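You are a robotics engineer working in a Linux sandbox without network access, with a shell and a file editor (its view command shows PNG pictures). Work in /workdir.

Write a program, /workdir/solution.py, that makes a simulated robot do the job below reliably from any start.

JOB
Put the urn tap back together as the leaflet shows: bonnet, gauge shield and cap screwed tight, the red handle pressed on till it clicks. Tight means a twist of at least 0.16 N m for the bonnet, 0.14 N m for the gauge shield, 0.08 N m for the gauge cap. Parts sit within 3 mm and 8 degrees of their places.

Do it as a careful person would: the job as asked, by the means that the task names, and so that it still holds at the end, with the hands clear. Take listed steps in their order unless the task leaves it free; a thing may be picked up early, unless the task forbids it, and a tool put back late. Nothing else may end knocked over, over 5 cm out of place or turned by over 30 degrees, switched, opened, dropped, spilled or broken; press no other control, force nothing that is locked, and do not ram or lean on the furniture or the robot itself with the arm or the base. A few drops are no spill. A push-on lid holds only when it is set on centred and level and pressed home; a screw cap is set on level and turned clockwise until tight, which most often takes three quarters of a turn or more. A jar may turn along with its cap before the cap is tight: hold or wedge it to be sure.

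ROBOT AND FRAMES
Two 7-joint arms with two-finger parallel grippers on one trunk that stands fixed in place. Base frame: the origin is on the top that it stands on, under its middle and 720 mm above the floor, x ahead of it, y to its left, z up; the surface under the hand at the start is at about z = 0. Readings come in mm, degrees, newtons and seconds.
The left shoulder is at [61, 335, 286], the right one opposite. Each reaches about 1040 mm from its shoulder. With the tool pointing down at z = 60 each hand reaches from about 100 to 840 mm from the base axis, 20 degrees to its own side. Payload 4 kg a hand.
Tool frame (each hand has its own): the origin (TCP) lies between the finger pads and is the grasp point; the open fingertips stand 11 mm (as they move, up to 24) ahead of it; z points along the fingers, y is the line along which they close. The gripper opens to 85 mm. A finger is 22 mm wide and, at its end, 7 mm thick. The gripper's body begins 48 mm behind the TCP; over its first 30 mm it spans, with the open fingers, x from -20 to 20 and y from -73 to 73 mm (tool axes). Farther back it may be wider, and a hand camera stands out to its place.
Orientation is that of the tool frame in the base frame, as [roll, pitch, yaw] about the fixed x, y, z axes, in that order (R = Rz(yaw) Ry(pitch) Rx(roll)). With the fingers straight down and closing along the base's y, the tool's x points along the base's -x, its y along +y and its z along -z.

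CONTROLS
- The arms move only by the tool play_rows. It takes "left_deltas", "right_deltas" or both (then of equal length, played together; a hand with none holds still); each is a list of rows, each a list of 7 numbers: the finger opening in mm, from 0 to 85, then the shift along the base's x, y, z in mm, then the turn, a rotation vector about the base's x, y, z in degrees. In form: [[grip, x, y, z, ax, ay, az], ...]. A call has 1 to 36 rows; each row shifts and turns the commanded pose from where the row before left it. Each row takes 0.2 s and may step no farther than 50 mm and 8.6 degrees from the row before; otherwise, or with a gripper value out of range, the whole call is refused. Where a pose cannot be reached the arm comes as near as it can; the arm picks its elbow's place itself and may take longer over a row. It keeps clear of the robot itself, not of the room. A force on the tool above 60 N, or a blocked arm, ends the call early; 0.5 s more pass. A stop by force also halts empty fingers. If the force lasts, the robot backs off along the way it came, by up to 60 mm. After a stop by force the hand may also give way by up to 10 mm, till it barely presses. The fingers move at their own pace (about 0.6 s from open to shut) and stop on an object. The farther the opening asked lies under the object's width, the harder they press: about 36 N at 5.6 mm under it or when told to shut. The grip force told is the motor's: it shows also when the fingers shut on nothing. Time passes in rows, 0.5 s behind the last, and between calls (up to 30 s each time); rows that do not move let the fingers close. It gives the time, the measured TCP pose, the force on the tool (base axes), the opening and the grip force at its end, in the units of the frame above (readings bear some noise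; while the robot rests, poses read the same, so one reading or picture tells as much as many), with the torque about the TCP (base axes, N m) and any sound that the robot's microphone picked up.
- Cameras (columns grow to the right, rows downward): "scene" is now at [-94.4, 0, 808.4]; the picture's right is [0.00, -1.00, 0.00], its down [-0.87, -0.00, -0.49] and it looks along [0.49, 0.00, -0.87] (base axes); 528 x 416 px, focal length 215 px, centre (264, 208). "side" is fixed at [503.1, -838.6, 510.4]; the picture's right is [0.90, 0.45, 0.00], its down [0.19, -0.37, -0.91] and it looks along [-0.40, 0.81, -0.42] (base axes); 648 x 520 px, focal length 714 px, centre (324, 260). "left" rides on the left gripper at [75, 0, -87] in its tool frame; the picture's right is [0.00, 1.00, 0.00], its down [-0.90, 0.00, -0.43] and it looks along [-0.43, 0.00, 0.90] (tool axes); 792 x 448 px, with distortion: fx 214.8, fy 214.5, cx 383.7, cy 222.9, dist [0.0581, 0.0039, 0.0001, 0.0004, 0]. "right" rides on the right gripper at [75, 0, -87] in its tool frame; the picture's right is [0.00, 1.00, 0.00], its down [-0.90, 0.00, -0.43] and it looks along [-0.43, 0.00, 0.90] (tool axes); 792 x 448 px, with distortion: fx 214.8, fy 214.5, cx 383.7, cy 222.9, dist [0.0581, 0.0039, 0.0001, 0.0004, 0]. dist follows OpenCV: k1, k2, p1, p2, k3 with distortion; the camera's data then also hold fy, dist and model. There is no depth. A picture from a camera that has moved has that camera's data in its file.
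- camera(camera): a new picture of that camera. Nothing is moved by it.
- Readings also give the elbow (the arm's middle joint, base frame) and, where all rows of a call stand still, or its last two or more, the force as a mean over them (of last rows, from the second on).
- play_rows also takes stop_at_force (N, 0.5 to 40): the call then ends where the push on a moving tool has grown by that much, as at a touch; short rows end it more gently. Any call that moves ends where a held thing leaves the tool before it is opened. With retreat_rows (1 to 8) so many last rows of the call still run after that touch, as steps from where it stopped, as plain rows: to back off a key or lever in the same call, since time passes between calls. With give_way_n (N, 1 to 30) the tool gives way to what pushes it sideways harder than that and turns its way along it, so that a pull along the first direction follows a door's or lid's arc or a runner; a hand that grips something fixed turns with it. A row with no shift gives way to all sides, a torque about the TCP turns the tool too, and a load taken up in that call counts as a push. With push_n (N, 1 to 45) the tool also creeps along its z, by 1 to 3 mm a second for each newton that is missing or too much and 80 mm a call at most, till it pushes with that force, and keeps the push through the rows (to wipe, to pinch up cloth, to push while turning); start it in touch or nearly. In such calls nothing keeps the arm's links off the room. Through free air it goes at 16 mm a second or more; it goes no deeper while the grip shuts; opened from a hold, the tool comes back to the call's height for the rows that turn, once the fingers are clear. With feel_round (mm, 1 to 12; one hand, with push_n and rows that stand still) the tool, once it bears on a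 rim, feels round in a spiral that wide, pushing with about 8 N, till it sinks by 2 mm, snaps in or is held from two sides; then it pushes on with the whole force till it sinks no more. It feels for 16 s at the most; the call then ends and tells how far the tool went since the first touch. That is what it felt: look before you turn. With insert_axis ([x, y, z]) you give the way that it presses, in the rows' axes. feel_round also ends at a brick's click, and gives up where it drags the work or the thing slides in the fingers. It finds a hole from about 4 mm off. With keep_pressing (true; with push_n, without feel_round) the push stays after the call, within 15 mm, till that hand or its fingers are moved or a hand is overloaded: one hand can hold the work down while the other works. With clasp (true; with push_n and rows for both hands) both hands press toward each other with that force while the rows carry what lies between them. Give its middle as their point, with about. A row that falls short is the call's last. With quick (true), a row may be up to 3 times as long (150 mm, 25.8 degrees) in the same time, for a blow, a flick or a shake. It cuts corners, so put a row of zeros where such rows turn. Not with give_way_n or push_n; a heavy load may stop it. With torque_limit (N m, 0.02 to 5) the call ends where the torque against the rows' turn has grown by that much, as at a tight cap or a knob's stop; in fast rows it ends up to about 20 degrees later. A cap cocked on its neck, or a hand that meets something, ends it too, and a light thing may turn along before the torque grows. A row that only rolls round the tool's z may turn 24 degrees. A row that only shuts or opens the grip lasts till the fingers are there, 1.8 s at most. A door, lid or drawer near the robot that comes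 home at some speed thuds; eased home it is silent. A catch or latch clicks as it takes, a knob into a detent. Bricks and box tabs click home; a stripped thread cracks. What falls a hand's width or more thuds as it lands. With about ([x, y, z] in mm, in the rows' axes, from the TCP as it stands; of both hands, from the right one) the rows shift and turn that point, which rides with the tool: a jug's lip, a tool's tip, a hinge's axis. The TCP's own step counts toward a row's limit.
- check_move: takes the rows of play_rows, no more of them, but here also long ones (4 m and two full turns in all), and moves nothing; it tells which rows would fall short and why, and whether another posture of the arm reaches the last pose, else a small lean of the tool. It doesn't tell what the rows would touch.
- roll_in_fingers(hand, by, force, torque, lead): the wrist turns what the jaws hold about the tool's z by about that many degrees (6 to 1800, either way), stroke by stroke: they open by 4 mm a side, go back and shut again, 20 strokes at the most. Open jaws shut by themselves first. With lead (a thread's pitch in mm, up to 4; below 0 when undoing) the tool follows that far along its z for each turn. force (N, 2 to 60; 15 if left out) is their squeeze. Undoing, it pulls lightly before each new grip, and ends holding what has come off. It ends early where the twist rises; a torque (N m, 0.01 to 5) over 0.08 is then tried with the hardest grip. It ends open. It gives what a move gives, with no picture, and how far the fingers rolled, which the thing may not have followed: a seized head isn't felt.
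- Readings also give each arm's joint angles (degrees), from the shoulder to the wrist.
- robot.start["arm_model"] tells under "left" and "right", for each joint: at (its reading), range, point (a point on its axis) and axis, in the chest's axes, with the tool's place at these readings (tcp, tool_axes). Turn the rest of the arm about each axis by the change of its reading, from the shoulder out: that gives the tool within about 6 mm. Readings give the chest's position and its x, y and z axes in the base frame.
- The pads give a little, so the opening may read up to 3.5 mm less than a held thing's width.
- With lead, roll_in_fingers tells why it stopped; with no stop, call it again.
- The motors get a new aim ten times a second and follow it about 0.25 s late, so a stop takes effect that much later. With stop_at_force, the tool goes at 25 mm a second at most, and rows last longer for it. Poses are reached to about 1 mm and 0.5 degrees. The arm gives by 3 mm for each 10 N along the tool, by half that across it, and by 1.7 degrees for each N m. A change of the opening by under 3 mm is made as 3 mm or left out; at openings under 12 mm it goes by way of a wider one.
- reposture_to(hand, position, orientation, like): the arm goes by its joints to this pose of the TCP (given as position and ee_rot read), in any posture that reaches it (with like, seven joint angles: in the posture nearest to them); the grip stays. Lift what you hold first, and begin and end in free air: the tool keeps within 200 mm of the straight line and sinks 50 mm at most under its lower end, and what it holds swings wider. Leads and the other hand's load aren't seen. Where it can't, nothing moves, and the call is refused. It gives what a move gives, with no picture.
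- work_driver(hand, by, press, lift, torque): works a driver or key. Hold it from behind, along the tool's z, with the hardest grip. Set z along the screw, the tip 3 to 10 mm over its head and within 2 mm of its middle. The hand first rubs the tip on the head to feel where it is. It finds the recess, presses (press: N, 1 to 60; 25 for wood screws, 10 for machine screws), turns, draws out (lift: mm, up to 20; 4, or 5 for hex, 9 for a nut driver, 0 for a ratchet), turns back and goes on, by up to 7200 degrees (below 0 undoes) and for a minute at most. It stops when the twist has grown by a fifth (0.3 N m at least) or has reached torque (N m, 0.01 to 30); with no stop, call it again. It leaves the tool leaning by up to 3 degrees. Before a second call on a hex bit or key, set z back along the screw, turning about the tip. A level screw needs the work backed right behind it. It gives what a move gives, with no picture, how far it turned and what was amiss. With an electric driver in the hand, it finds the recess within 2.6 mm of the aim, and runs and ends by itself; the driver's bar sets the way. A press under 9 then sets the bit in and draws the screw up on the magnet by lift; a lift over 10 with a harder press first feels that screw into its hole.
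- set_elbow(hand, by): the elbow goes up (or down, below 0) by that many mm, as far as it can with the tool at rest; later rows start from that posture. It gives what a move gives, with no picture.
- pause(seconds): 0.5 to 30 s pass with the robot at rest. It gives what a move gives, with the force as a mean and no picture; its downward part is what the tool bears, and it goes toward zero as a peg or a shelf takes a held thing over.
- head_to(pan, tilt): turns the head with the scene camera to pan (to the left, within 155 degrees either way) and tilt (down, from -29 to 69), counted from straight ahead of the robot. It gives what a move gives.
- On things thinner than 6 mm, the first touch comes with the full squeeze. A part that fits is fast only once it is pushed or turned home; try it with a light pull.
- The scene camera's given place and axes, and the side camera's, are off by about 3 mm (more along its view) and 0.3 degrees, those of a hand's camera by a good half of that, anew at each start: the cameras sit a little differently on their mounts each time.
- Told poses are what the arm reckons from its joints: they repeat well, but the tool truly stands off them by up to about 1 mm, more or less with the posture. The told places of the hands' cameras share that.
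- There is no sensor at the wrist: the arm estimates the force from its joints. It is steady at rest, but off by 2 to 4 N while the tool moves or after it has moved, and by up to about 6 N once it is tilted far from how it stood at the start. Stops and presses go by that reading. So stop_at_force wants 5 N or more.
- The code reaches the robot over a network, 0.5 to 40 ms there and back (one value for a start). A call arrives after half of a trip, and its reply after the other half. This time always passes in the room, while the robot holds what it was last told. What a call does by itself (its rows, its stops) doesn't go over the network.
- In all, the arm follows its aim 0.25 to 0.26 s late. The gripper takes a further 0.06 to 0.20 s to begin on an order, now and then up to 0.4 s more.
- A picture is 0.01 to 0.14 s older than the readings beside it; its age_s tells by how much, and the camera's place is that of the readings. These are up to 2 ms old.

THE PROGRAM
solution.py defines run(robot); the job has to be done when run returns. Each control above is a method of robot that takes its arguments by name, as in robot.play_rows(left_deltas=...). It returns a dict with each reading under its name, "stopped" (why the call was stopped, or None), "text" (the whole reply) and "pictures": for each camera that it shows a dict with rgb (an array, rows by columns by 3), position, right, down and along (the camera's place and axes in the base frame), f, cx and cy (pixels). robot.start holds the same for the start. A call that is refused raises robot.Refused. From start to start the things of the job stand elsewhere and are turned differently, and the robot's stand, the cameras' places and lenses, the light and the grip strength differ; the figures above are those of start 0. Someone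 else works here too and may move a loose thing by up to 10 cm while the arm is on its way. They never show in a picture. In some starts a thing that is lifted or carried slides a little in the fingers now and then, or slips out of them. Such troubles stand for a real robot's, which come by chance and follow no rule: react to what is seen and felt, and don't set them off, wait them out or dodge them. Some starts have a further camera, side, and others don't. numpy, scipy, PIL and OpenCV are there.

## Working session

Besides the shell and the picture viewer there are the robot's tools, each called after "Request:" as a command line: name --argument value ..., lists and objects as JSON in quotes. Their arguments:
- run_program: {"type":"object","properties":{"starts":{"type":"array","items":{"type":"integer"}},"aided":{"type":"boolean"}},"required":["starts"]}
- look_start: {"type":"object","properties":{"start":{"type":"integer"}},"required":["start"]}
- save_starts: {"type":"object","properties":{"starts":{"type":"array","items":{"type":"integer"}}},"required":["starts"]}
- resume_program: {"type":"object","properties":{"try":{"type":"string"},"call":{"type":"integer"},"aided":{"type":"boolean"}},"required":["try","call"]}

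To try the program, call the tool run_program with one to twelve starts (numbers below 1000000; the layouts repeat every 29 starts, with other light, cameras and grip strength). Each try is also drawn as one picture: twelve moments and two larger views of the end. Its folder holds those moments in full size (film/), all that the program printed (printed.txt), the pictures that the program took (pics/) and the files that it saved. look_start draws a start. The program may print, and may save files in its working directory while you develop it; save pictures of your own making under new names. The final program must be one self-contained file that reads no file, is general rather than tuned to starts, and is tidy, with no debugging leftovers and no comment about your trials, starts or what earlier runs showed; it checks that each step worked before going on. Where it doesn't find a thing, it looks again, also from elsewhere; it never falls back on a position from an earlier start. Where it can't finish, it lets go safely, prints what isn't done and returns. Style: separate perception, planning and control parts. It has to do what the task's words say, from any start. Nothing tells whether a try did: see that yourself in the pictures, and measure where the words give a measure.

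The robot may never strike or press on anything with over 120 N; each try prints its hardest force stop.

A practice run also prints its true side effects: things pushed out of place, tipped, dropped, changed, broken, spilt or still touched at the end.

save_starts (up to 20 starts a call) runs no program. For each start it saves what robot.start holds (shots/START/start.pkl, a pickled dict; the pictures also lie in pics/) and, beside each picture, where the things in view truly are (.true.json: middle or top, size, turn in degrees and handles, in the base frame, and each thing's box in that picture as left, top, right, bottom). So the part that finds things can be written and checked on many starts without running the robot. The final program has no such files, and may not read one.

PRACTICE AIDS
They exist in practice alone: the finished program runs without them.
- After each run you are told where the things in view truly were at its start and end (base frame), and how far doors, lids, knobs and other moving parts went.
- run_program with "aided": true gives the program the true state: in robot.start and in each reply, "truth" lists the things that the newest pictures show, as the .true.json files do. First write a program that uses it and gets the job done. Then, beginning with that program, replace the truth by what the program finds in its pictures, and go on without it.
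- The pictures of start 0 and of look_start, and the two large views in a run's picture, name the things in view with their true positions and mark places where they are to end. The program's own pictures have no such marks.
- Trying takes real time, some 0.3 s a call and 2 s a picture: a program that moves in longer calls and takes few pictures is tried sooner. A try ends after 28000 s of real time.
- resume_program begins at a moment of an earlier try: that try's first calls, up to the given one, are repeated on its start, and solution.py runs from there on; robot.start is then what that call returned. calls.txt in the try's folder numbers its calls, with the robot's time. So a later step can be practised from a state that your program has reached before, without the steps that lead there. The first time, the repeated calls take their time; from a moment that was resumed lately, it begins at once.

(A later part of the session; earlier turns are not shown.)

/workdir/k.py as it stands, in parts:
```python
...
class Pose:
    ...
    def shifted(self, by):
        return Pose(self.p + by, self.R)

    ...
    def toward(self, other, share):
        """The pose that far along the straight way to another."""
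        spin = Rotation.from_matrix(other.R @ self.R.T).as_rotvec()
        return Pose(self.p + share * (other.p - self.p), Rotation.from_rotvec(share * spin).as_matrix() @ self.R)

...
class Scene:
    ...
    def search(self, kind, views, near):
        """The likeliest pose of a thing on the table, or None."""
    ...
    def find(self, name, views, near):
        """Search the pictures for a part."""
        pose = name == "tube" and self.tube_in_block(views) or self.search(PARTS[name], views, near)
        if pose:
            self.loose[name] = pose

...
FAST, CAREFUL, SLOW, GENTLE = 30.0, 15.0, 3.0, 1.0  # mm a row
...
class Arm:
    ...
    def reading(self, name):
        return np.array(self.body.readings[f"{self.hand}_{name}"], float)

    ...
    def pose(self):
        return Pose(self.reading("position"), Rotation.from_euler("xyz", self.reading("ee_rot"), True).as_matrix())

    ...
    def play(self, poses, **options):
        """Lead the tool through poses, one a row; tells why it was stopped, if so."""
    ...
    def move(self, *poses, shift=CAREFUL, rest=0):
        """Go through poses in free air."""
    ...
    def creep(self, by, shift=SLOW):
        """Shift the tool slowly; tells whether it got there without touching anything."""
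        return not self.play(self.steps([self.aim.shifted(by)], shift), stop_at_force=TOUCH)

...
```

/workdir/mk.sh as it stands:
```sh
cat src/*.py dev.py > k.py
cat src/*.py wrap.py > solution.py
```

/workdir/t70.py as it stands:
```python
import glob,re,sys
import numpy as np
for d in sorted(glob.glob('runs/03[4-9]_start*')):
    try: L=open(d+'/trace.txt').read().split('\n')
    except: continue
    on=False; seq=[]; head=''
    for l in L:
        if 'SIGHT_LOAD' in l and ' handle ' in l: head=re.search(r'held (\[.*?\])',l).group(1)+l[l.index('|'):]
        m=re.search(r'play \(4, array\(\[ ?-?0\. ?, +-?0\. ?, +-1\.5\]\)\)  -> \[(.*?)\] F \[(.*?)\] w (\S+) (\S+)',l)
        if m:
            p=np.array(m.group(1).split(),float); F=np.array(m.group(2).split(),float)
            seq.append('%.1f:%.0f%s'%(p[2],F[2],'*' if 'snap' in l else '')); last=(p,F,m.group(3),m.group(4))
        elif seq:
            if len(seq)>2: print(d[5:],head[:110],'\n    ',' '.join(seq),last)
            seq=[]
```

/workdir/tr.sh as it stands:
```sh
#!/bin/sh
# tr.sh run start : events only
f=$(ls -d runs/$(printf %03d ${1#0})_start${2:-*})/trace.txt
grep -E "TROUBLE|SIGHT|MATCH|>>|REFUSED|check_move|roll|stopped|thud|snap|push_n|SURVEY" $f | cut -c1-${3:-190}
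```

```bash
cd /workdir && cat > t90.py <<'E'
import sys,re,glob
for f in sorted(glob.glob('runs/%s_start*/trace.txt'%sys.argv[1])):
    L=open(f).read().split('\n'); i=0
    while i<len(L):
        if 'array([  0.,   0., -22.]))' in L[i]:
            out=[];j=i
            ld=[l for l in L[:i] if 'SIGHT_LOAD' in l][-1]
            while j==i or 'play (4,' in L[j]:
                m=re.search(r'-> \[([^\]]*)\] F \[([^\]]*)\]',L[j]); p=[float(x) for x in m.group(1).split()]; F=[float(x) for x in m.group(2).split()]
                out.append((p,F,L[j].split(']')[-1].strip()[:40])); j+=1
            print(f.split('/')[1],L[i].split()[0],L[i].split()[2],'q',re.search(r'q (\[[^\]]*\])',L[i]).group(1),ld[ld.find('|'):][:90])
            print('    ',' '.join('%.1f/%.0f'%(p[2],F[2]) for p,F,_ in out),'| xy',out[0][0][:2],out[-1][0][:2],'F',out[-1][1],out[-1][2])
            i=j
        i+=1
E
python3 t90.py 043
```

```text
043_start16 317 l q [20, 24, -48, 110, 22, 55, 12] | [266.2  23.9 133.5] tilt 0 yaw -90 TRUE [266.0, 24.0, 134.0] tilt 0 (n313)
     181.8/2 181.4/4 180.3/7 180.1/10 179.7/15 180.6/22 | xy [266.3, 23.6] [267.2, 22.7] F [-0.1, 0.4, 22.0] snap
043_start17 333 l q [18, 25, -51, 111, 24, 55, 10] | [265.2  24.4 134. ] tilt 0 yaw -91 TRUE [265.0, 24.0, 133.0] tilt 0 (n329)
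     181.6/0 181.1/2 180.2/4 179.8/7 179.4/12 180.2/19 | xy [265.6, 24.3] [266.7, 23.2] F [1.3, 2.7, 19.1] snap
043_start18 376 r q [28, 37, -60, 100, 35, 64, -10] | [231.3  58.6 134.1] tilt 0 yaw 90 TRUE [231.0, 59.0, 134.0] tilt 0 (n372)
     182.0/-1 181.5/2 180.9/6 180.3/10 180.1/12 179.7/18 180.8/23 | xy [232.4, 58.5] [232.1, 60.3] F [0.7, -3.5, 22.8] snap
043_start19 540 r q [44, 18, -22, 112, 9, 52, 18] | [230.4 -11.9 133.3] tilt 0 yaw 89 TRUE [230.0, -12.0, 134.0] tilt 0 (n536)
     181.6/2 181.1/4 180.5/7 180.0/12 179.7/14 179.4/19 180.1/25 | xy [230.2, -12.1] [231.1, -10.7] F [-0.4, -2.6, 24.6] snap
043_start20 371 l q [16, 26, -54, 111, 26, 56, 8] | [264.9  25.5 132.9] tilt 0 yaw -91 TRUE [265.0, 25.0, 134.0] tilt 0 (n367)
     181.4/-0 181.1/2 180.3/4 179.8/7 179.3/12 180.1/18 | xy [265.2, 25.4] [266.0, 23.5] F [-2.4, 2.0, 18.0] snap
043_start21 525 l q [50, 20, -17, 109, 7, 52, 20] | [229.9 -11.3 133.6] tilt 0 yaw -90 TRUE [230.0, -12.0, 135.0] tilt 0 (n521)
     181.3/3 180.6/5 179.7/7 179.2/10 178.7/14 178.7/17 178.7/22 178.7/26 178.6/32 178.6/35 178.6/39 178.6/45 178.5/47 178.5/52 | xy [229.8, -11.8] [230.2, -12.5] F [-3.9, 7.6, 51.7] 
043_start21 611 r q [26, 23, -46, 112, 20, 53, 7] | [229.7 -12.  133.3] tilt 0 yaw -90 TRUE [230.0, -12.0, 133.0] tilt 0 (n607)
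     181.1/0 180.6/2 179.6/4 178.9/8 178.6/12 178.7/18 178.7/20 178.7/25 178.6/30 178.6/35 178.6/40 178.6/44 178.5/50 | xy [229.8, -11.4] [230.2, -10.1] F [-1.0, -10.0, 49.8] 
043_start21 714 r q [33, 21, -38, 112, 17, 53, 10] | [229.5 -11.2 133.1] tilt 0 yaw -91 TRUE [229.0, -10.0, 134.0] tilt 0 (n710)
     181.0/0 180.2/1 179.7/4 179.1/8 178.8/12 178.8/17 178.8/22 178.7/27 178.7/31 178.7/36 178.7/41 178.6/46 178.6/50 | xy [229.9, -10.0] [230.2, -9.0] F [-3.2, -7.4, 50.2] 
043_start22 418 r q [42, 28, -34, 101, 17, 56, 7] | [230.9  59.1 133.8] tilt 1 yaw -91 TRUE [231.0, 59.0, 135.0] tilt 1 (n414)
     181.6/2 181.1/5 180.3/6 179.8/9 179.4/13 180.2/18 | xy [231.3, 59.4] [231.7, 61.0] F [-1.1, -1.5, 17.7] snap
043_start23 361 r q [11, 50, -90, 111, 52, 76, -28] | [230.6 -10.9 133.4] tilt 0 yaw 89 TRUE [230.0, -11.0, 135.0] tilt 0 (n357)
     181.7/2 181.0/5 180.2/8 179.7/12 179.8/16 179.4/21 180.3/26 | xy [230.1, -10.8] [230.6, -8.9] F [-1.8, -1.8, 26.5] snap
043_start24 380 r q [47, 59, -76, 76, 56, 85, -29] | [159.5 201.7 133. ] tilt 0 yaw 89 TRUE [159.0, 202.0, 133.0] tilt 0 (n376)
     181.4/-0 181.1/2 180.1/4 179.8/7 179.6/9 179.3/12 179.2/16 179.0/20 178.9/20 178.8/25 178.9/27 178.8/30 178.8/34 178.7/37 178.7/40 | xy [159.4, 201.3] [158.6, 202.3] F [1.3, -6.6, 40.5] 
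043_start24 469 r q [48, 58, -75, 76, 56, 85, -28] | [159.  200.8 133.6] tilt 0 yaw -90 TRUE [159.0, 202.0, 134.0] tilt 0 (n465)
     181.3/1 181.1/2 180.1/4 179.8/7 179.4/10 179.3/13 179.0/17 179.0/20 178.8/23 178.7/27 178.7/30 178.7/34 178.7/37 178.7/41 178.6/44 | xy [158.6, 200.7] [157.9, 202.2] F [-0.5, -7.7, 44.0] 
043_start24 560 r q [47, 58, -74, 76, 55, 85, -28] | [159.4 199.6 133.7] tilt 0 yaw -91 TRUE [160.0, 200.0, 134.0] tilt 0 (n556)
     181.4/0 180.9/2 180.3/3 179.8/6 179.5/8 179.2/13 179.0/17 179.1/20 179.0/22 178.8/24 178.7/28 178.7/31 178.7/35 | xy [158.8, 199.4] [158.2, 200.1] F [0.7, -6.8, 35.1] snap
043_start26 330 r q [29, 22, -43, 112, 19, 53, 8] | [229.8 -11.9 133.1] tilt 0 yaw -91 TRUE [230.0, -11.0, 134.0] tilt 0 (n326)
     181.6/1 180.8/4 179.9/5 179.4/8 179.1/12 178.7/16 178.6/19 | xy [229.8, -11.4] [231.1, -11.0] F [-0.7, -2.4, 19.4] snap
043_start27 402 r q [61, 24, -7, 102, 3, 55, 20] | [229.8  58.8 133.5] tilt 0 yaw -91 TRUE [230.0, 59.0, 134.0] tilt 0 (n398)
     181.5/2 181.1/5 180.2/6 179.8/8 179.5/12 179.3/16 179.1/19 179.0/23 179.1/25 178.9/30 179.1/33 179.0/40 179.0/41 179.0/46 178.9/49 | xy [230.4, 58.9] [230.6, 61.5] F [-4.9, -9.2, 49.3] 
043_start27 502 l q [14, 20, -55, 118, 21, 52, 10] | [230.2  59.8 133.6] tilt 0 yaw -91 TRUE [230.0, 59.0, 135.0] tilt 0 (n498)
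     181.4/-1 180.8/2 180.3/4 179.9/8 178.9/15 178.8/18 178.9/22 178.8/27 178.8/33 178.9/38 178.9/44 178.8/48 | xy [230.6, 59.3] [231.2, 57.0] F [-1.6, 5.5, 48.5] 
043_start27 590 l q [14, 20, -55, 118, 21, 52, 11] | [230.9  59.  132.2] tilt 0 yaw -91 TRUE [231.0, 58.0, 133.0] tilt 0 (n586)
     181.6/-2 181.0/2 180.1/4 179.6/7 179.4/13 179.2/15 178.9/20 178.7/26 178.7/32 178.6/37 178.8/42 178.8/48 | xy [231.1, 59.6] [231.3, 56.9] F [-2.7, 6.9, 48.5] 
043_start27 670 l q [15, 19, -53, 119, 20, 51, 11] | [229.8  59.2 133.8] tilt 0 yaw -90 TRUE [229.0, 58.0, 135.0] tilt 0 (n666)
     181.5/0 180.9/2 180.2/5 179.8/7 179.5/13 179.1/17 178.9/24 178.8/27 178.8/32 178.7/37 178.7/43 178.6/49 | xy [230.1, 59.1] [230.7, 57.6] F [-3.1, 7.1, 48.8] 
043_start27 749 l q [15, 18, -53, 119, 18, 50, 13] | [230.3  61.1 132.7] tilt 0 yaw -91 TRUE [230.0, 61.0, 133.0] tilt 0 (n745)
     181.5/0 180.9/1 180.0/7 179.6/9 179.1/13 179.0/16 178.9/22 178.8/26 178.8/31 178.8/37 178.7/42 178.7/48 178.5/53 | xy [230.2, 60.2] [230.8, 58.1] F [-3.2, 7.9, 52.8] 
043_start27 844 l q [17, 18, -50, 119, 18, 51, 13] | [229.1  59.4 133. ] tilt 0 yaw -90 TRUE [229.0, 58.0, 134.0] tilt 0 (n840)
     181.5/-1 180.8/1 180.0/5 179.5/8 179.3/14 179.0/18 178.8/19 178.7/25 178.6/30 178.6/35 178.5/41 178.8/46 178.8/51 | xy [229.6, 58.7] [230.1, 56.7] F [-1.9, 6.8, 51.3] 
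043_start27 932 l q [19, 18, -48, 118, 17, 51, 14] | [229.1  59.3 134. ] tilt 0 yaw -91 TRUE [229.0, 58.0, 134.0] tilt 0 (n928)
     181.6/-1 181.0/1 179.9/5 179.4/7 179.5/11 178.8/17 178.7/20 178.6/26 178.6/32 178.5/37 178.5/42 178.6/48 178.6/53 | xy [229.7, 58.7] [230.7, 56.1] F [-1.8, 6.8, 52.8] 
043_start27 1028 l q [21, 17, -44, 118, 15, 50, 17] | [231.3  59.6 134.1] tilt 0 yaw -91 TRUE [231.0, 58.0, 135.0] tilt 0 (n1024)
     181.9/-0 180.9/3 180.2/5 179.7/8 179.3/12 179.0/17 179.0/19 178.9/25 178.9/30 178.9/35 178.8/41 178.8/46 178.8/51 | xy [231.4, 59.1] [232.9, 57.5] F [-3.5, 6.3, 51.0] 
043_start27 1131 l q [24, 16, -41, 118, 14, 50, 19] | [230.4  59.3 133.4] tilt 0 yaw -91 TRUE [230.0, 58.0, 134.0] tilt 0 (n1127)
     181.5/-1 181.0/3 180.2/4 179.7/9 179.4/14 179.1/17 179.0/20 178.8/26 178.8/31 178.7/35 178.7/40 178.7/45 178.6/50 | xy [230.5, 60.1] [231.2, 58.0] F [-1.9, 5.7, 49.9] 
043_start27 1248 l q [28, 15, -36, 119, 12, 50, 20] | [229.5  58.9 134.2] tilt 0 yaw -90 TRUE [230.0, 58.0, 135.0] tilt 0 (n1244)
     181.4/1 180.8/1 180.1/6 179.7/8 179.4/12 179.1/18 179.0/20 178.8/26 178.8/31 178.7/36 178.7/40 178.7/46 178.7/49 | xy [229.8, 58.3] [230.9, 56.4] F [-3.3, 4.1, 49.4] 
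043_start4 374 l q [28, 27, -50, 108, 25, 56, 2] | [230.9 -11.5 134.2] tilt 0 yaw 89 TRUE [231.0, -12.0, 133.0] tilt 0 (n370)
     181.8/2 181.3/4 180.6/7 180.3/10 180.5/16 | xy [230.6, -11.3] [230.8, -12.2] F [-1.8, 2.6, 15.5] snap
043_start4 498 r q [70, 70, -31, 42, 28, 113, -4] | [229.1 -80.3 123.8] tilt 0 yaw -93 TRUE [229.0, -80.0, 124.0] tilt 0 (n475)
     103.6/-1 | xy [186.3, 141.7] [186.3, 141.7] F [0.7, 2.5, -1.4] 
```

```bash
cd /workdir && python3 t70.py | cut -c1-330; ls runs | tr '\n' ' '
```

```text
034_start0 [-0.2  0.  44.1]| [265.   23.8 133.4] tilt 0 yaw -91 TRUE [265.0, 24.0, 134.0] tilt 0 (n335) 
     151.9:0 151.1:3 150.5:3 149.5:6 149.1:9 149.1:11 149.8:16* (array([265.5,  24.8, 149.8]), array([-0.9, -4.2, 16.2]), '10.1', '35.8')
034_start1 [ 0.2 -0.  44. ]| [230.9  59.3 133.2] tilt 0 yaw -91 TRUE [231.0, 59.0, 134.0] tilt 0 (n389) 
     151.6:5 151.0:6 150.5:9 149.9:12 149.4:14 150.5:19* (array([230.9,  58.9, 150.5]), array([-1.2,  4. , 19.3]), '10.0', '41.0')
034_start2 [ 0.8  0.  44.7]| [229.6 -11.4 132.6] tilt 0 yaw 89 TRUE [229.0, -11.0, 134.0] tilt 0 (n323) 
     152.0:2 151.0:4 150.8:5 150.5:7 149.9:11 149.6:16 149.4:19 149.5:21 150.4:30* (array([230.4, -11.3, 150.4]), array([-0.1, -5.4, 30.2]), '10.0', '39.6')
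034_start25 [ 0.3  0.  44.1]| [229.5 -10.5 132.8] tilt 0 yaw -91 TRUE [230.0, -11.0, 133.0] tilt 0 (n327) 
     151.6:3 151.0:5 150.3:7 149.9:10 149.6:12 150.4:18* (array([230.3, -10.9, 150.4]), array([-0.6,  3. , 17.5]), '10.0', '39.6')
034_start6 [ 0.5  0.  45.2]| [229.9  59.8 133.2] tilt 0 yaw 89 TRUE [231.0, 60.0, 133.0] tilt 0 (n590) 
     153.7:4 152.6:5 152.1:8 151.8:10 151.5:12 152.5:18* (array([229.6,  59.8, 152.5]), array([ 2. , -2.5, 18. ]), '9.9', '32.7')
039_start10 [-0.1  0.  44.7]| [231.  -10.9 133.9] tilt 0 yaw -91 TRUE [231.0, -11.0, 134.0] tilt 0 (n358) 
     152.3:2 152.2:4 151.3:5 150.9:8 150.6:10 150.9:16* (array([231.4, -11.4, 150.9]), array([-1.3,  1.7, 16.4]), '10.0', '33.9')
039_start11 [ 0.1 -0.  44. ]| [229.6  59.2 133.9] tilt 0 yaw -90 TRUE [230.0, 58.0, 134.0] tilt 0 (n342) 
     151.7:2 151.6:4 150.7:6 150.2:9 149.8:12 149.6:15 149.2:20 149.1:23 149.0:26 148.9:32 148.9:34 148.8:40 148.6:41 147.7:43 147.0:45* (array([230.3,  57.9, 147. ]), array([-1.9,  8.1, 44.8]), '9.9', '34.7')
039_start12 [ 0.6 -0.  44.8]| [264.5  95.6 133.2] tilt 0 yaw -91 TRUE [265.0, 95.0, 133.0] tilt 0 (n340) 
     152.7:2 151.9:6 151.3:9 151.1:10 150.5:12 151.5:19* (array([265.7,  94.6, 151.5]), array([-0.3,  1.3, 18.9]), '10.1', '34.9')
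039_start13 [-0.1  0.  43.8]| [229.9 -11.4 133. ] tilt 0 yaw -91 TRUE [230.0, -12.0, 133.0] tilt 0 (n433) 
     151.2:3 150.6:5 150.0:6 149.7:10 149.5:11 149.3:14 149.1:16 148.9:20 148.9:23 148.9:27 148.8:30 148.5:34 148.4:36 148.2:38 147.2:40 147.2:44 147.1:48 147.1:50 (array([230.5, -12.4, 147.1]), array([-1.1, 10.4, 50.2]), '9.9', '30.0')
039_start13 [ 0.5 -0.  44.7]| [230.7 -12.  133.7] tilt 0 yaw 89 TRUE [231.0, -12.0, 134.0] tilt 0 (n498) 
     152.7:1 151.4:4 151.1:5 150.8:8 150.6:10 150.3:16 150.1:17 150.1:19 150.0:22* (array([230.8, -11. , 150. ]), array([-2.3, -3.9, 22. ]), '9.9', '29.9')
039_start24 [-0.  -0.  43.5]| [160.2 200.8 133.7] tilt 0 yaw -91 TRUE [160.0, 201.0, 135.0] tilt 0 (n584) 
     151.6:-2 150.6:1 149.9:2 149.3:4 149.0:6 148.8:8 148.6:12 148.5:13 148.4:15 148.2:18 148.1:20 148.0:22 148.0:26 148.0:27 148.0:31 147.8:32 147.8:34 147.5:37 (array([159.4, 202.2, 147.5]), array([-1.3, -9.2, 37.4]), '9.9', '37.8')
039_start24 [ 0.7  0.  43.7]| [159.6 200.9 133.6] tilt 0 yaw -91 TRUE [160.0, 201.0, 134.0] tilt 0 (n643) 
     152.0:-0 151.1:2 150.5:3 150.1:5 149.9:8 149.7:10 149.3:13 149.1:14 149.1:16 148.9:19 148.8:21 148.4:23 148.3:26 148.3:28 148.3:31 148.2:33 148.1:36 147.9:38 (array([159.2, 201.9, 147.9]), array([-1.5, -7.9, 37.9]), '9.9', '37.4')
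039_start24 [-0.1  0.  43.5]| [159.4 200.7 132.2] tilt 0 yaw -91 TRUE [160.0, 202.0, 133.0] tilt 0 (n726) 
     150.1:2 149.8:4 149.4:6 149.2:8 149.0:9 148.9:13 148.8:15 148.7:16 148.6:20 148.5:22 148.4:23 148.4:27 148.2:28 148.2:32 148.1:33 147.5:36 147.2:38 147.2:40 (array([159.3, 202.3, 147.2]), array([  1.6, -12.9,  39.8]), '9.9', '38.1')
039_start24 [-0.2  0.  44.1]| [159.4 200.1 132.9] tilt 0 yaw -90 TRUE [160.0, 200.0, 133.0] tilt 0 (n792) 
     151.9:1 151.4:3 150.7:4 150.4:6 150.2:8 149.8:9 149.7:11 149.4:14 149.5:16 149.4:18 149.3:21 149.2:23 149.1:25 149.1:28 149.1:30 149.0:33 149.0:34 148.5:38 (array([159.3, 202.5, 148.5]), array([-1.2, -8.2, 37.6]), '9.9', '37.0')
039_start24 [-0.   0.  43.7]| [159.8 201.2 133.1] tilt 0 yaw -90 TRUE [160.0, 202.0, 134.0] tilt 0 (n851) 
     151.3:-1 150.5:2 150.1:3 149.7:5 149.5:7 149.1:10 149.0:12 148.9:14 148.7:17 148.6:19 148.5:20 148.4:24 148.4:25 148.3:29 148.2:31 148.2:35 148.1:36 147.8:38 (array([159.4, 202.4, 147.8]), array([-1.6, -9. , 37.7]), '9.9', '38.8')
039_start24 [ 0.   0.  43.9]| [159.9 200.6 133.5] tilt 0 yaw -91 TRUE [160.0, 201.0, 134.0] tilt 0 (n931) 
     151.5:-1 151.1:2 150.2:2 149.8:5 149.8:6 149.6:8 149.3:12 149.2:14 149.2:16 149.0:20 148.9:22 148.8:23 148.7:27 148.7:28 148.2:32 148.2:34 148.2:37 147.9:38 (array([159.1, 202.6, 147.9]), array([-0.6, -8.8, 38.5]), '9.9', '37.9')
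039_start24 [-0.1 -0.  43.8]| [158.9 201.3 133.6] tilt 0 yaw -90 TRUE [159.0, 202.0, 135.0] tilt 0 (n1011) 
     151.5:-1 150.6:1 149.9:3 149.4:5 149.2:6 149.0:8 148.8:10 148.5:13 148.4:15 148.3:16 148.2:20 148.1:22 148.0:24 148.0:28 148.0:29 147.7:33 147.6:34 147.2:37 (array([159.1, 202.5, 147.2]), array([ 0.3, -9.5, 36.9]), '9.9', '37.5')
039_start24 [-0.2  0.  43.9]| [160.1 200.5 132.8] tilt 0 yaw -90 TRUE [160.0, 200.0, 133.0] tilt 0 (n1091) 
     151.7:0 150.8:1 150.4:4 150.3:5 150.1:6 149.8:10 149.6:11 149.5:13 149.3:16 149.2:18 149.1:22 149.1:24 149.1:25 149.1:28 149.0:30 148.1:32 148.1:34 148.1:37 (array([157.8, 203.2, 148.1]), array([-3.5, -6.5, 36.9]), '9.9', '38.0')
039_start4 [ 0.3 -0.  45.3]| [230.6 -10.8 133.7] tilt 0 yaw -90 TRUE [231.0, -12.0, 134.0] tilt 0 (n372) 
     153.2:2 152.4:5 151.8:5 151.3:8 150.9:11 150.8:13 151.3:18* (array([230.6, -11.3, 151.3]), array([-3.6,  2.9, 18.5]), '10.1', '40.9')
039_start5 [ 0.3  0.  44.1]| [230.2  59.4 133. ] tilt 0 yaw -91 TRUE [230.0, 60.0, 134.0] tilt 0 (n362) 
     151.0:1 150.9:3 150.0:5 149.6:7 149.3:9 149.1:12 148.8:16 148.7:18 148.5:20 148.4:25* (array([230.4,  60.2, 148.4]), array([ 1.7, -5.4, 25. ]), '9.9', '36.2')
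039_start7 [-0.3  0.  44.1]| [229.9 -11.4 133.1] tilt 0 yaw -91 TRUE [229.0, -11.0, 133.0] tilt 0 (n352) 
     152.0:5 151.3:6 150.8:9 150.3:11 150.1:14 150.8:18* (array([230.6, -10.4, 150.8]), array([ 0.4, -3.5, 18. ]), '10.0', '33.7')
039_start8 [-0.6  0.  44.5]| [266.3  95.4 133.4] tilt 0 yaw 89 TRUE [266.0, 96.0, 134.0] tilt 0 (n301) 
     152.0:1 151.1:2 150.7:4 150.3:6 149.9:8 149.7:12 149.5:14 149.4:16 150.5:22* (array([265.8,  95.9, 150.5]), array([-0.1, -5.6, 21.7]), '9.9', '32.8')
039_start9 [ 0.2  0.  44.2]| [230.5 130.5 133.8] tilt 0 yaw -90 TRUE [230.0, 129.0, 135.0] tilt 0 (n418) 
     152.4:-0 151.4:3 150.2:4 149.7:9 149.5:13 149.2:17 150.1:24* (array([231. , 130.4, 150.1]), array([-2.4,  1.5, 24.3]), '10.1', '39.8')
003_start0 004_start0 005_start0 006_start0 007_start0 008_start0 009_start0 010_start0 011_start0 012_start0 013_start0 014_start0 015_start0 016_start0 016_start1 016_start10 016_start11 016_start2 016_start3 016_start4 016_start5 016_start6 016_start7 016_start8 016_start9 017_start0 018_start0 019_start0 020_start0 021_start0 022_start0 023_start0 024_start0 025_start1 025_start13 025_start19 025_start22 025_start24 025_start25 025_start7 025_start9 026_start0 027_start0 028_start0 029_start0 030_start0 031_start0 032_start0 032_start1 032_start7 033_start0 033_start2 033_start3 033_start7 034_start0 034_start1 034_start2 034_start24 034_start25 034_start6 035_start6 036_start6 037_start6 038_start6 039_start10 039_start11 039_start12 039_start13 039_start14 039_start24 039_start3 039_start4 039_start5 039_start7 039_start8 039_start9 040_start24 041_start24 042_start24 043_start16 043_start17 043_start18 043_start19 043_start20 043_start21 043_start22 043_start23 043_start24 043_start26 043_start27 043_start4 
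```

```bash
cd /workdir && cat mkres.py; cat pre3.py; sed -n 395,405p runs/043_start27/calls.txt | cut -c1-200; cat runs/042_start24/trace.txt | cut -c1-170 | head -60
```

```text
# mkres.py RUN START CALL prelude.py : solution.py for resume_program; prelude defines go(job, robot)
from rec import *
import base64,zlib,subprocess
run,s,call=map(int,sys.argv[1:4]); R=Rec(run,s)
ev=[i for i,e in enumerate(R.events) if e['n']<=call]; e=R.events[ev[-1]+1 if ev[-1]+1<len(R.events) else ev[-1]]
mounts={}
for i,x in enumerate(R.events):
    if x['what']=='sight_load':
        _,v,tool,_=R.un(x['args']); h=R.pics[v.index].get('hand') or None
        # which hand: the trace names it
        h=[l.split()[4] for l in open(R.dir+'/trace.txt') if ' PIC %d '%v.index in l][0]
        m=tool.inverse()@v.pose; mounts[h]=(m.p,m.R)
for h in HANDS: mounts.setdefault(h,list(mounts.values())[0])
keep={k:R.start[k] for k in('arm_model','chest position','chest axes')}
blob=base64.b64encode(zlib.compress(pickle.dumps(dict(start=keep,mounts=mounts,state=e['state'])))).decode()
subprocess.run('sh mk.sh',shell=True)
open('solution.py','a').write('''
import base64,zlib
_S=_pk.loads(zlib.decompress(base64.b64decode(%r)))
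def _un(x):
    if isinstance(x,tuple) and x[0]=='pose': return Pose(x[1],x[2])
    if isinstance(x,dict): return {a:_un(b) for a,b in x.items()}
    return x
camera_mount=lambda picture,tool: Pose(*_S['mounts'][picture])
def _run(robot):
    robot.start={**robot.start,**_S['start'],'pictures':{h:h for h in HANDS}}
    job=Assembler(robot)
    for f in('tap','block','loose','fitted'): setattr(job.scene,f,_un(_S['state'][f]))
    go(job,robot)
'''%blob+open(sys.argv[4]).read())
def go(job,robot):
    arm=job.arms['right']; arm.asked_opening=0; job.arm=arm
    def show(tag):
        r=arm.body.readings
        s='%s p %s F %s w %s %s %s'%(tag,arm.pose.p,arm.reading('wrist_force'),r['right_width'],r.get('heard') or '',(r['stopped'] or '')[:40])
        print(s); return 'snap' in s
    p0=arm.aim
    arm.let_go(24); arm.move(p0.shifted(35*Z)); arm.set_opening(0)
    arm.creep(-12*Z); show('touch')
    for n in (10,20,30,45):
        arm.play([arm.aim]*6,push_n=n)
        if show('top %d'%n): return
395 665.2 s play_rows
396 667.2 s play_rows
397 668.1 s play_rows
398 668.1 s camera
399 670.3 s play_rows
400 671.8 s play_rows
401 672.9 s play_rows
402 674.8 s play_rows
403 676.1 s play_rows
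404 677.4 s play_rows
405 678.8 s play_rows
  1  906.8 r play (1, array([0., 0., 0.]))  -> [160.2 200.9 152.6] F [ 0.  -1.2 -2.5] w 23.7 0.0 q [51, 52, -58, 78, 44, 73, -21]   
  2  907.9 r play (3, array([ 0.,  0., 35.]))  -> [160.3 200.7 188.2] F [ 0.2 -0.7 -1.1] w 23.7 0.1 q [51, 50, -58, 75, 42, 77, -19]   
  3  909.0 r play (1, array([0., 0., 0.]))  -> [160.  200.6 187.4] F [-0.1 -0.6 -0.2] w 0.0 30.6 q [51, 50, -60, 75, 43, 78, -20]   
  4  910.5 r play (4, array([  0.,   0., -12.])) {'stop_at_force': 6.0} -> [159.8 201.5 181.4] F [-0.9 -0.3  0.1] w 0.0 30.6 q [51, 50, -59, 76, 43, 77, -20] stopped in r
  5  912.2 r play (6, array([0., 0., 0.])) {'push_n': 10} -> [160.2 201.4 179.5] F [-0.2 -1.1 10.2] w 0.0 27.5 q [51, 50, -59, 76, 43, 76, -20]   
  6  914.0 r play (6, array([0., 0., 0.])) {'push_n': 20} -> [159.5 201.7 180.2] F [ 0.8 -1.8 21. ] w 0.0 28.0 q [51, 50, -59, 76, 43, 76, -20]  snap 
```

```bash
cd /workdir && cat > pre4.py <<'E'
def go(job,robot):
    arm=job.arms['right']; arm.asked_opening=0; job.arm=arm
    def show(tag):
        r=arm.body.readings
        s='%s p %s F %s M %s w %s %s %s'%(tag,arm.pose.p,arm.reading('wrist_force'),r['right_moment'],r['right_width'],r.get('heard') or '',(r['stopped'] or '')[:60])
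        print(s); return 'snap' in s
    arm.creep(-22*Z); show('touch')
    p0=arm.aim
    for up,down,n in ((0,12,4),(0,12,2),(0,12,1),(0,18,1),(10,18,1),(25,18,1)):
        arm.move(p0.shifted(up*Z),shift=SLOW)
        a=arm.aim; b=p0.shifted(-down*Z)
        arm.play([a.toward(b,(i+1)/n) for i in range(n)]+[b]*2)
        if show('up %d down %d rows %d'%(up,down,n)): break
    arm.move(p0.shifted(10*Z),shift=SLOW)
E
python3 mkres.py 43 27 401 pre4.py
```

```text
(no output)
```

Request:
resume_program --try "043_start27" --call 401 --aided true

```text
start 27: the program ran to its end; ended at 687 s after 10 calls; force stops 0; side effects: none; picture: runs/044_start27/film.png
truly, at the start (base frame, mm): seat cup middle [83.0, -217.0, 11.0], turned -13.0 degrees; valve stem middle [198.0, 184.0, 26.0], turned 14.0 degrees; valve spring middle [197.0, -146.0, 8.0], turned 160.0 degrees; gauge seal middle [100.0, 6.0, 4.0], turned -39.0 degrees; sight tube middle [241.0, 224.0, 54.0], turned -79.0 degrees; bonnet middle [146.0, -71.0, 21.0], turned 52.0 degrees; tap handle middle [34.0, 142.0, 9.0], turned 9.0 degrees; gauge shield middle [352.0, 313.0, 14.0], turned -47.0 degrees; gauge cap middle [147.0, 86.0, 8.0], turned -41.0 degrees; leaflet middle [453.0, 12.0, 133.0], turned -91.0 degrees; draining block middle [236.0, 248.0, 9.0], turned -79.0 degrees; spacer bush middle [336.0, -332.0, 8.0], turned -91.0 degrees; wash jet middle [267.0, -339.0, 17.0], turned -91.0 degrees; wash jet middle [222.0, -339.0, 17.0], turned -91.0 degrees; wash jet middle [267.0, -383.0, 17.0], turned -91.0 degrees; wash jet middle [177.0, -338.0, 17.0], turned -91.0 degrees
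truly, at the end (base frame, mm): seat cup middle [230.0, 59.0, 69.0], turned -75.0 degrees; valve stem middle [230.0, 59.0, 92.0], turned -3.0 degrees; valve spring middle [231.0, 59.0, 92.0], turned 173.0 degrees; gauge seal middle [100.0, 6.0, 4.0], turned -39.0 degrees; sight tube middle [241.0, 224.0, 54.0], turned -79.0 degrees; bonnet middle [230.0, 59.0, 85.0], turned 20.0 degrees; tap handle middle [230.0, 59.0, 132.0], turned -91.0 degrees; gauge shield middle [352.0, 313.0, 14.0], turned -47.0 degrees; gauge cap middle [147.0, 86.0, 8.0], turned -41.0 degrees; leaflet middle [453.0, 12.0, 133.0], turned -91.0 degrees; draining block middle [236.0, 248.0, 9.0], turned -79.0 degrees; folded blue t-shirt middle [160.0, 613.0, 31.0], turned -89.0 degrees; folded blue t-shirt middle [161.0, 604.0, 10.0], turned -92.0 degrees; wash jet middle [222.0, -339.0, 17.0], turned -91.0 degrees; wash jet middle [267.0, -339.0, 17.0], turned -91.0 degrees; wash jet middle [177.0, -338.0, 17.0], turned -91.0 degrees
touch p [230.6  58.8 181.5] F [-0.2 -0.5  2.1] M [0.13, 0.06, 0.07] w 0.0  stopped in row 7 (right hand): the force on the tool changed
up 0 down 12 rows 4 p [231.4  60.8 179.3] F [-1.6 -2.3 19.6] M [-0.07, -0.06, -0.01] w 0.0  
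up 0 down 12 rows 2 p [231.   60.6 179.3] F [-0.3 -2.3 19.4] M [-0.03, 0.08, -0.01] w 0.0  
up 0 down 12 rows 1 p [230.8  60.5 179.2] F [-0.7 -2.6 17.6] M [0.04, -0.06, 0.0] w 0.0  
up 0 down 18 rows 1 p [231.8  62.1 180.2] F [-1.1 -3.3 31.2] M [-0.26, 0.02, -0.06] w 0.0 snap 
calls 10 t 687.3 cpu 1
```

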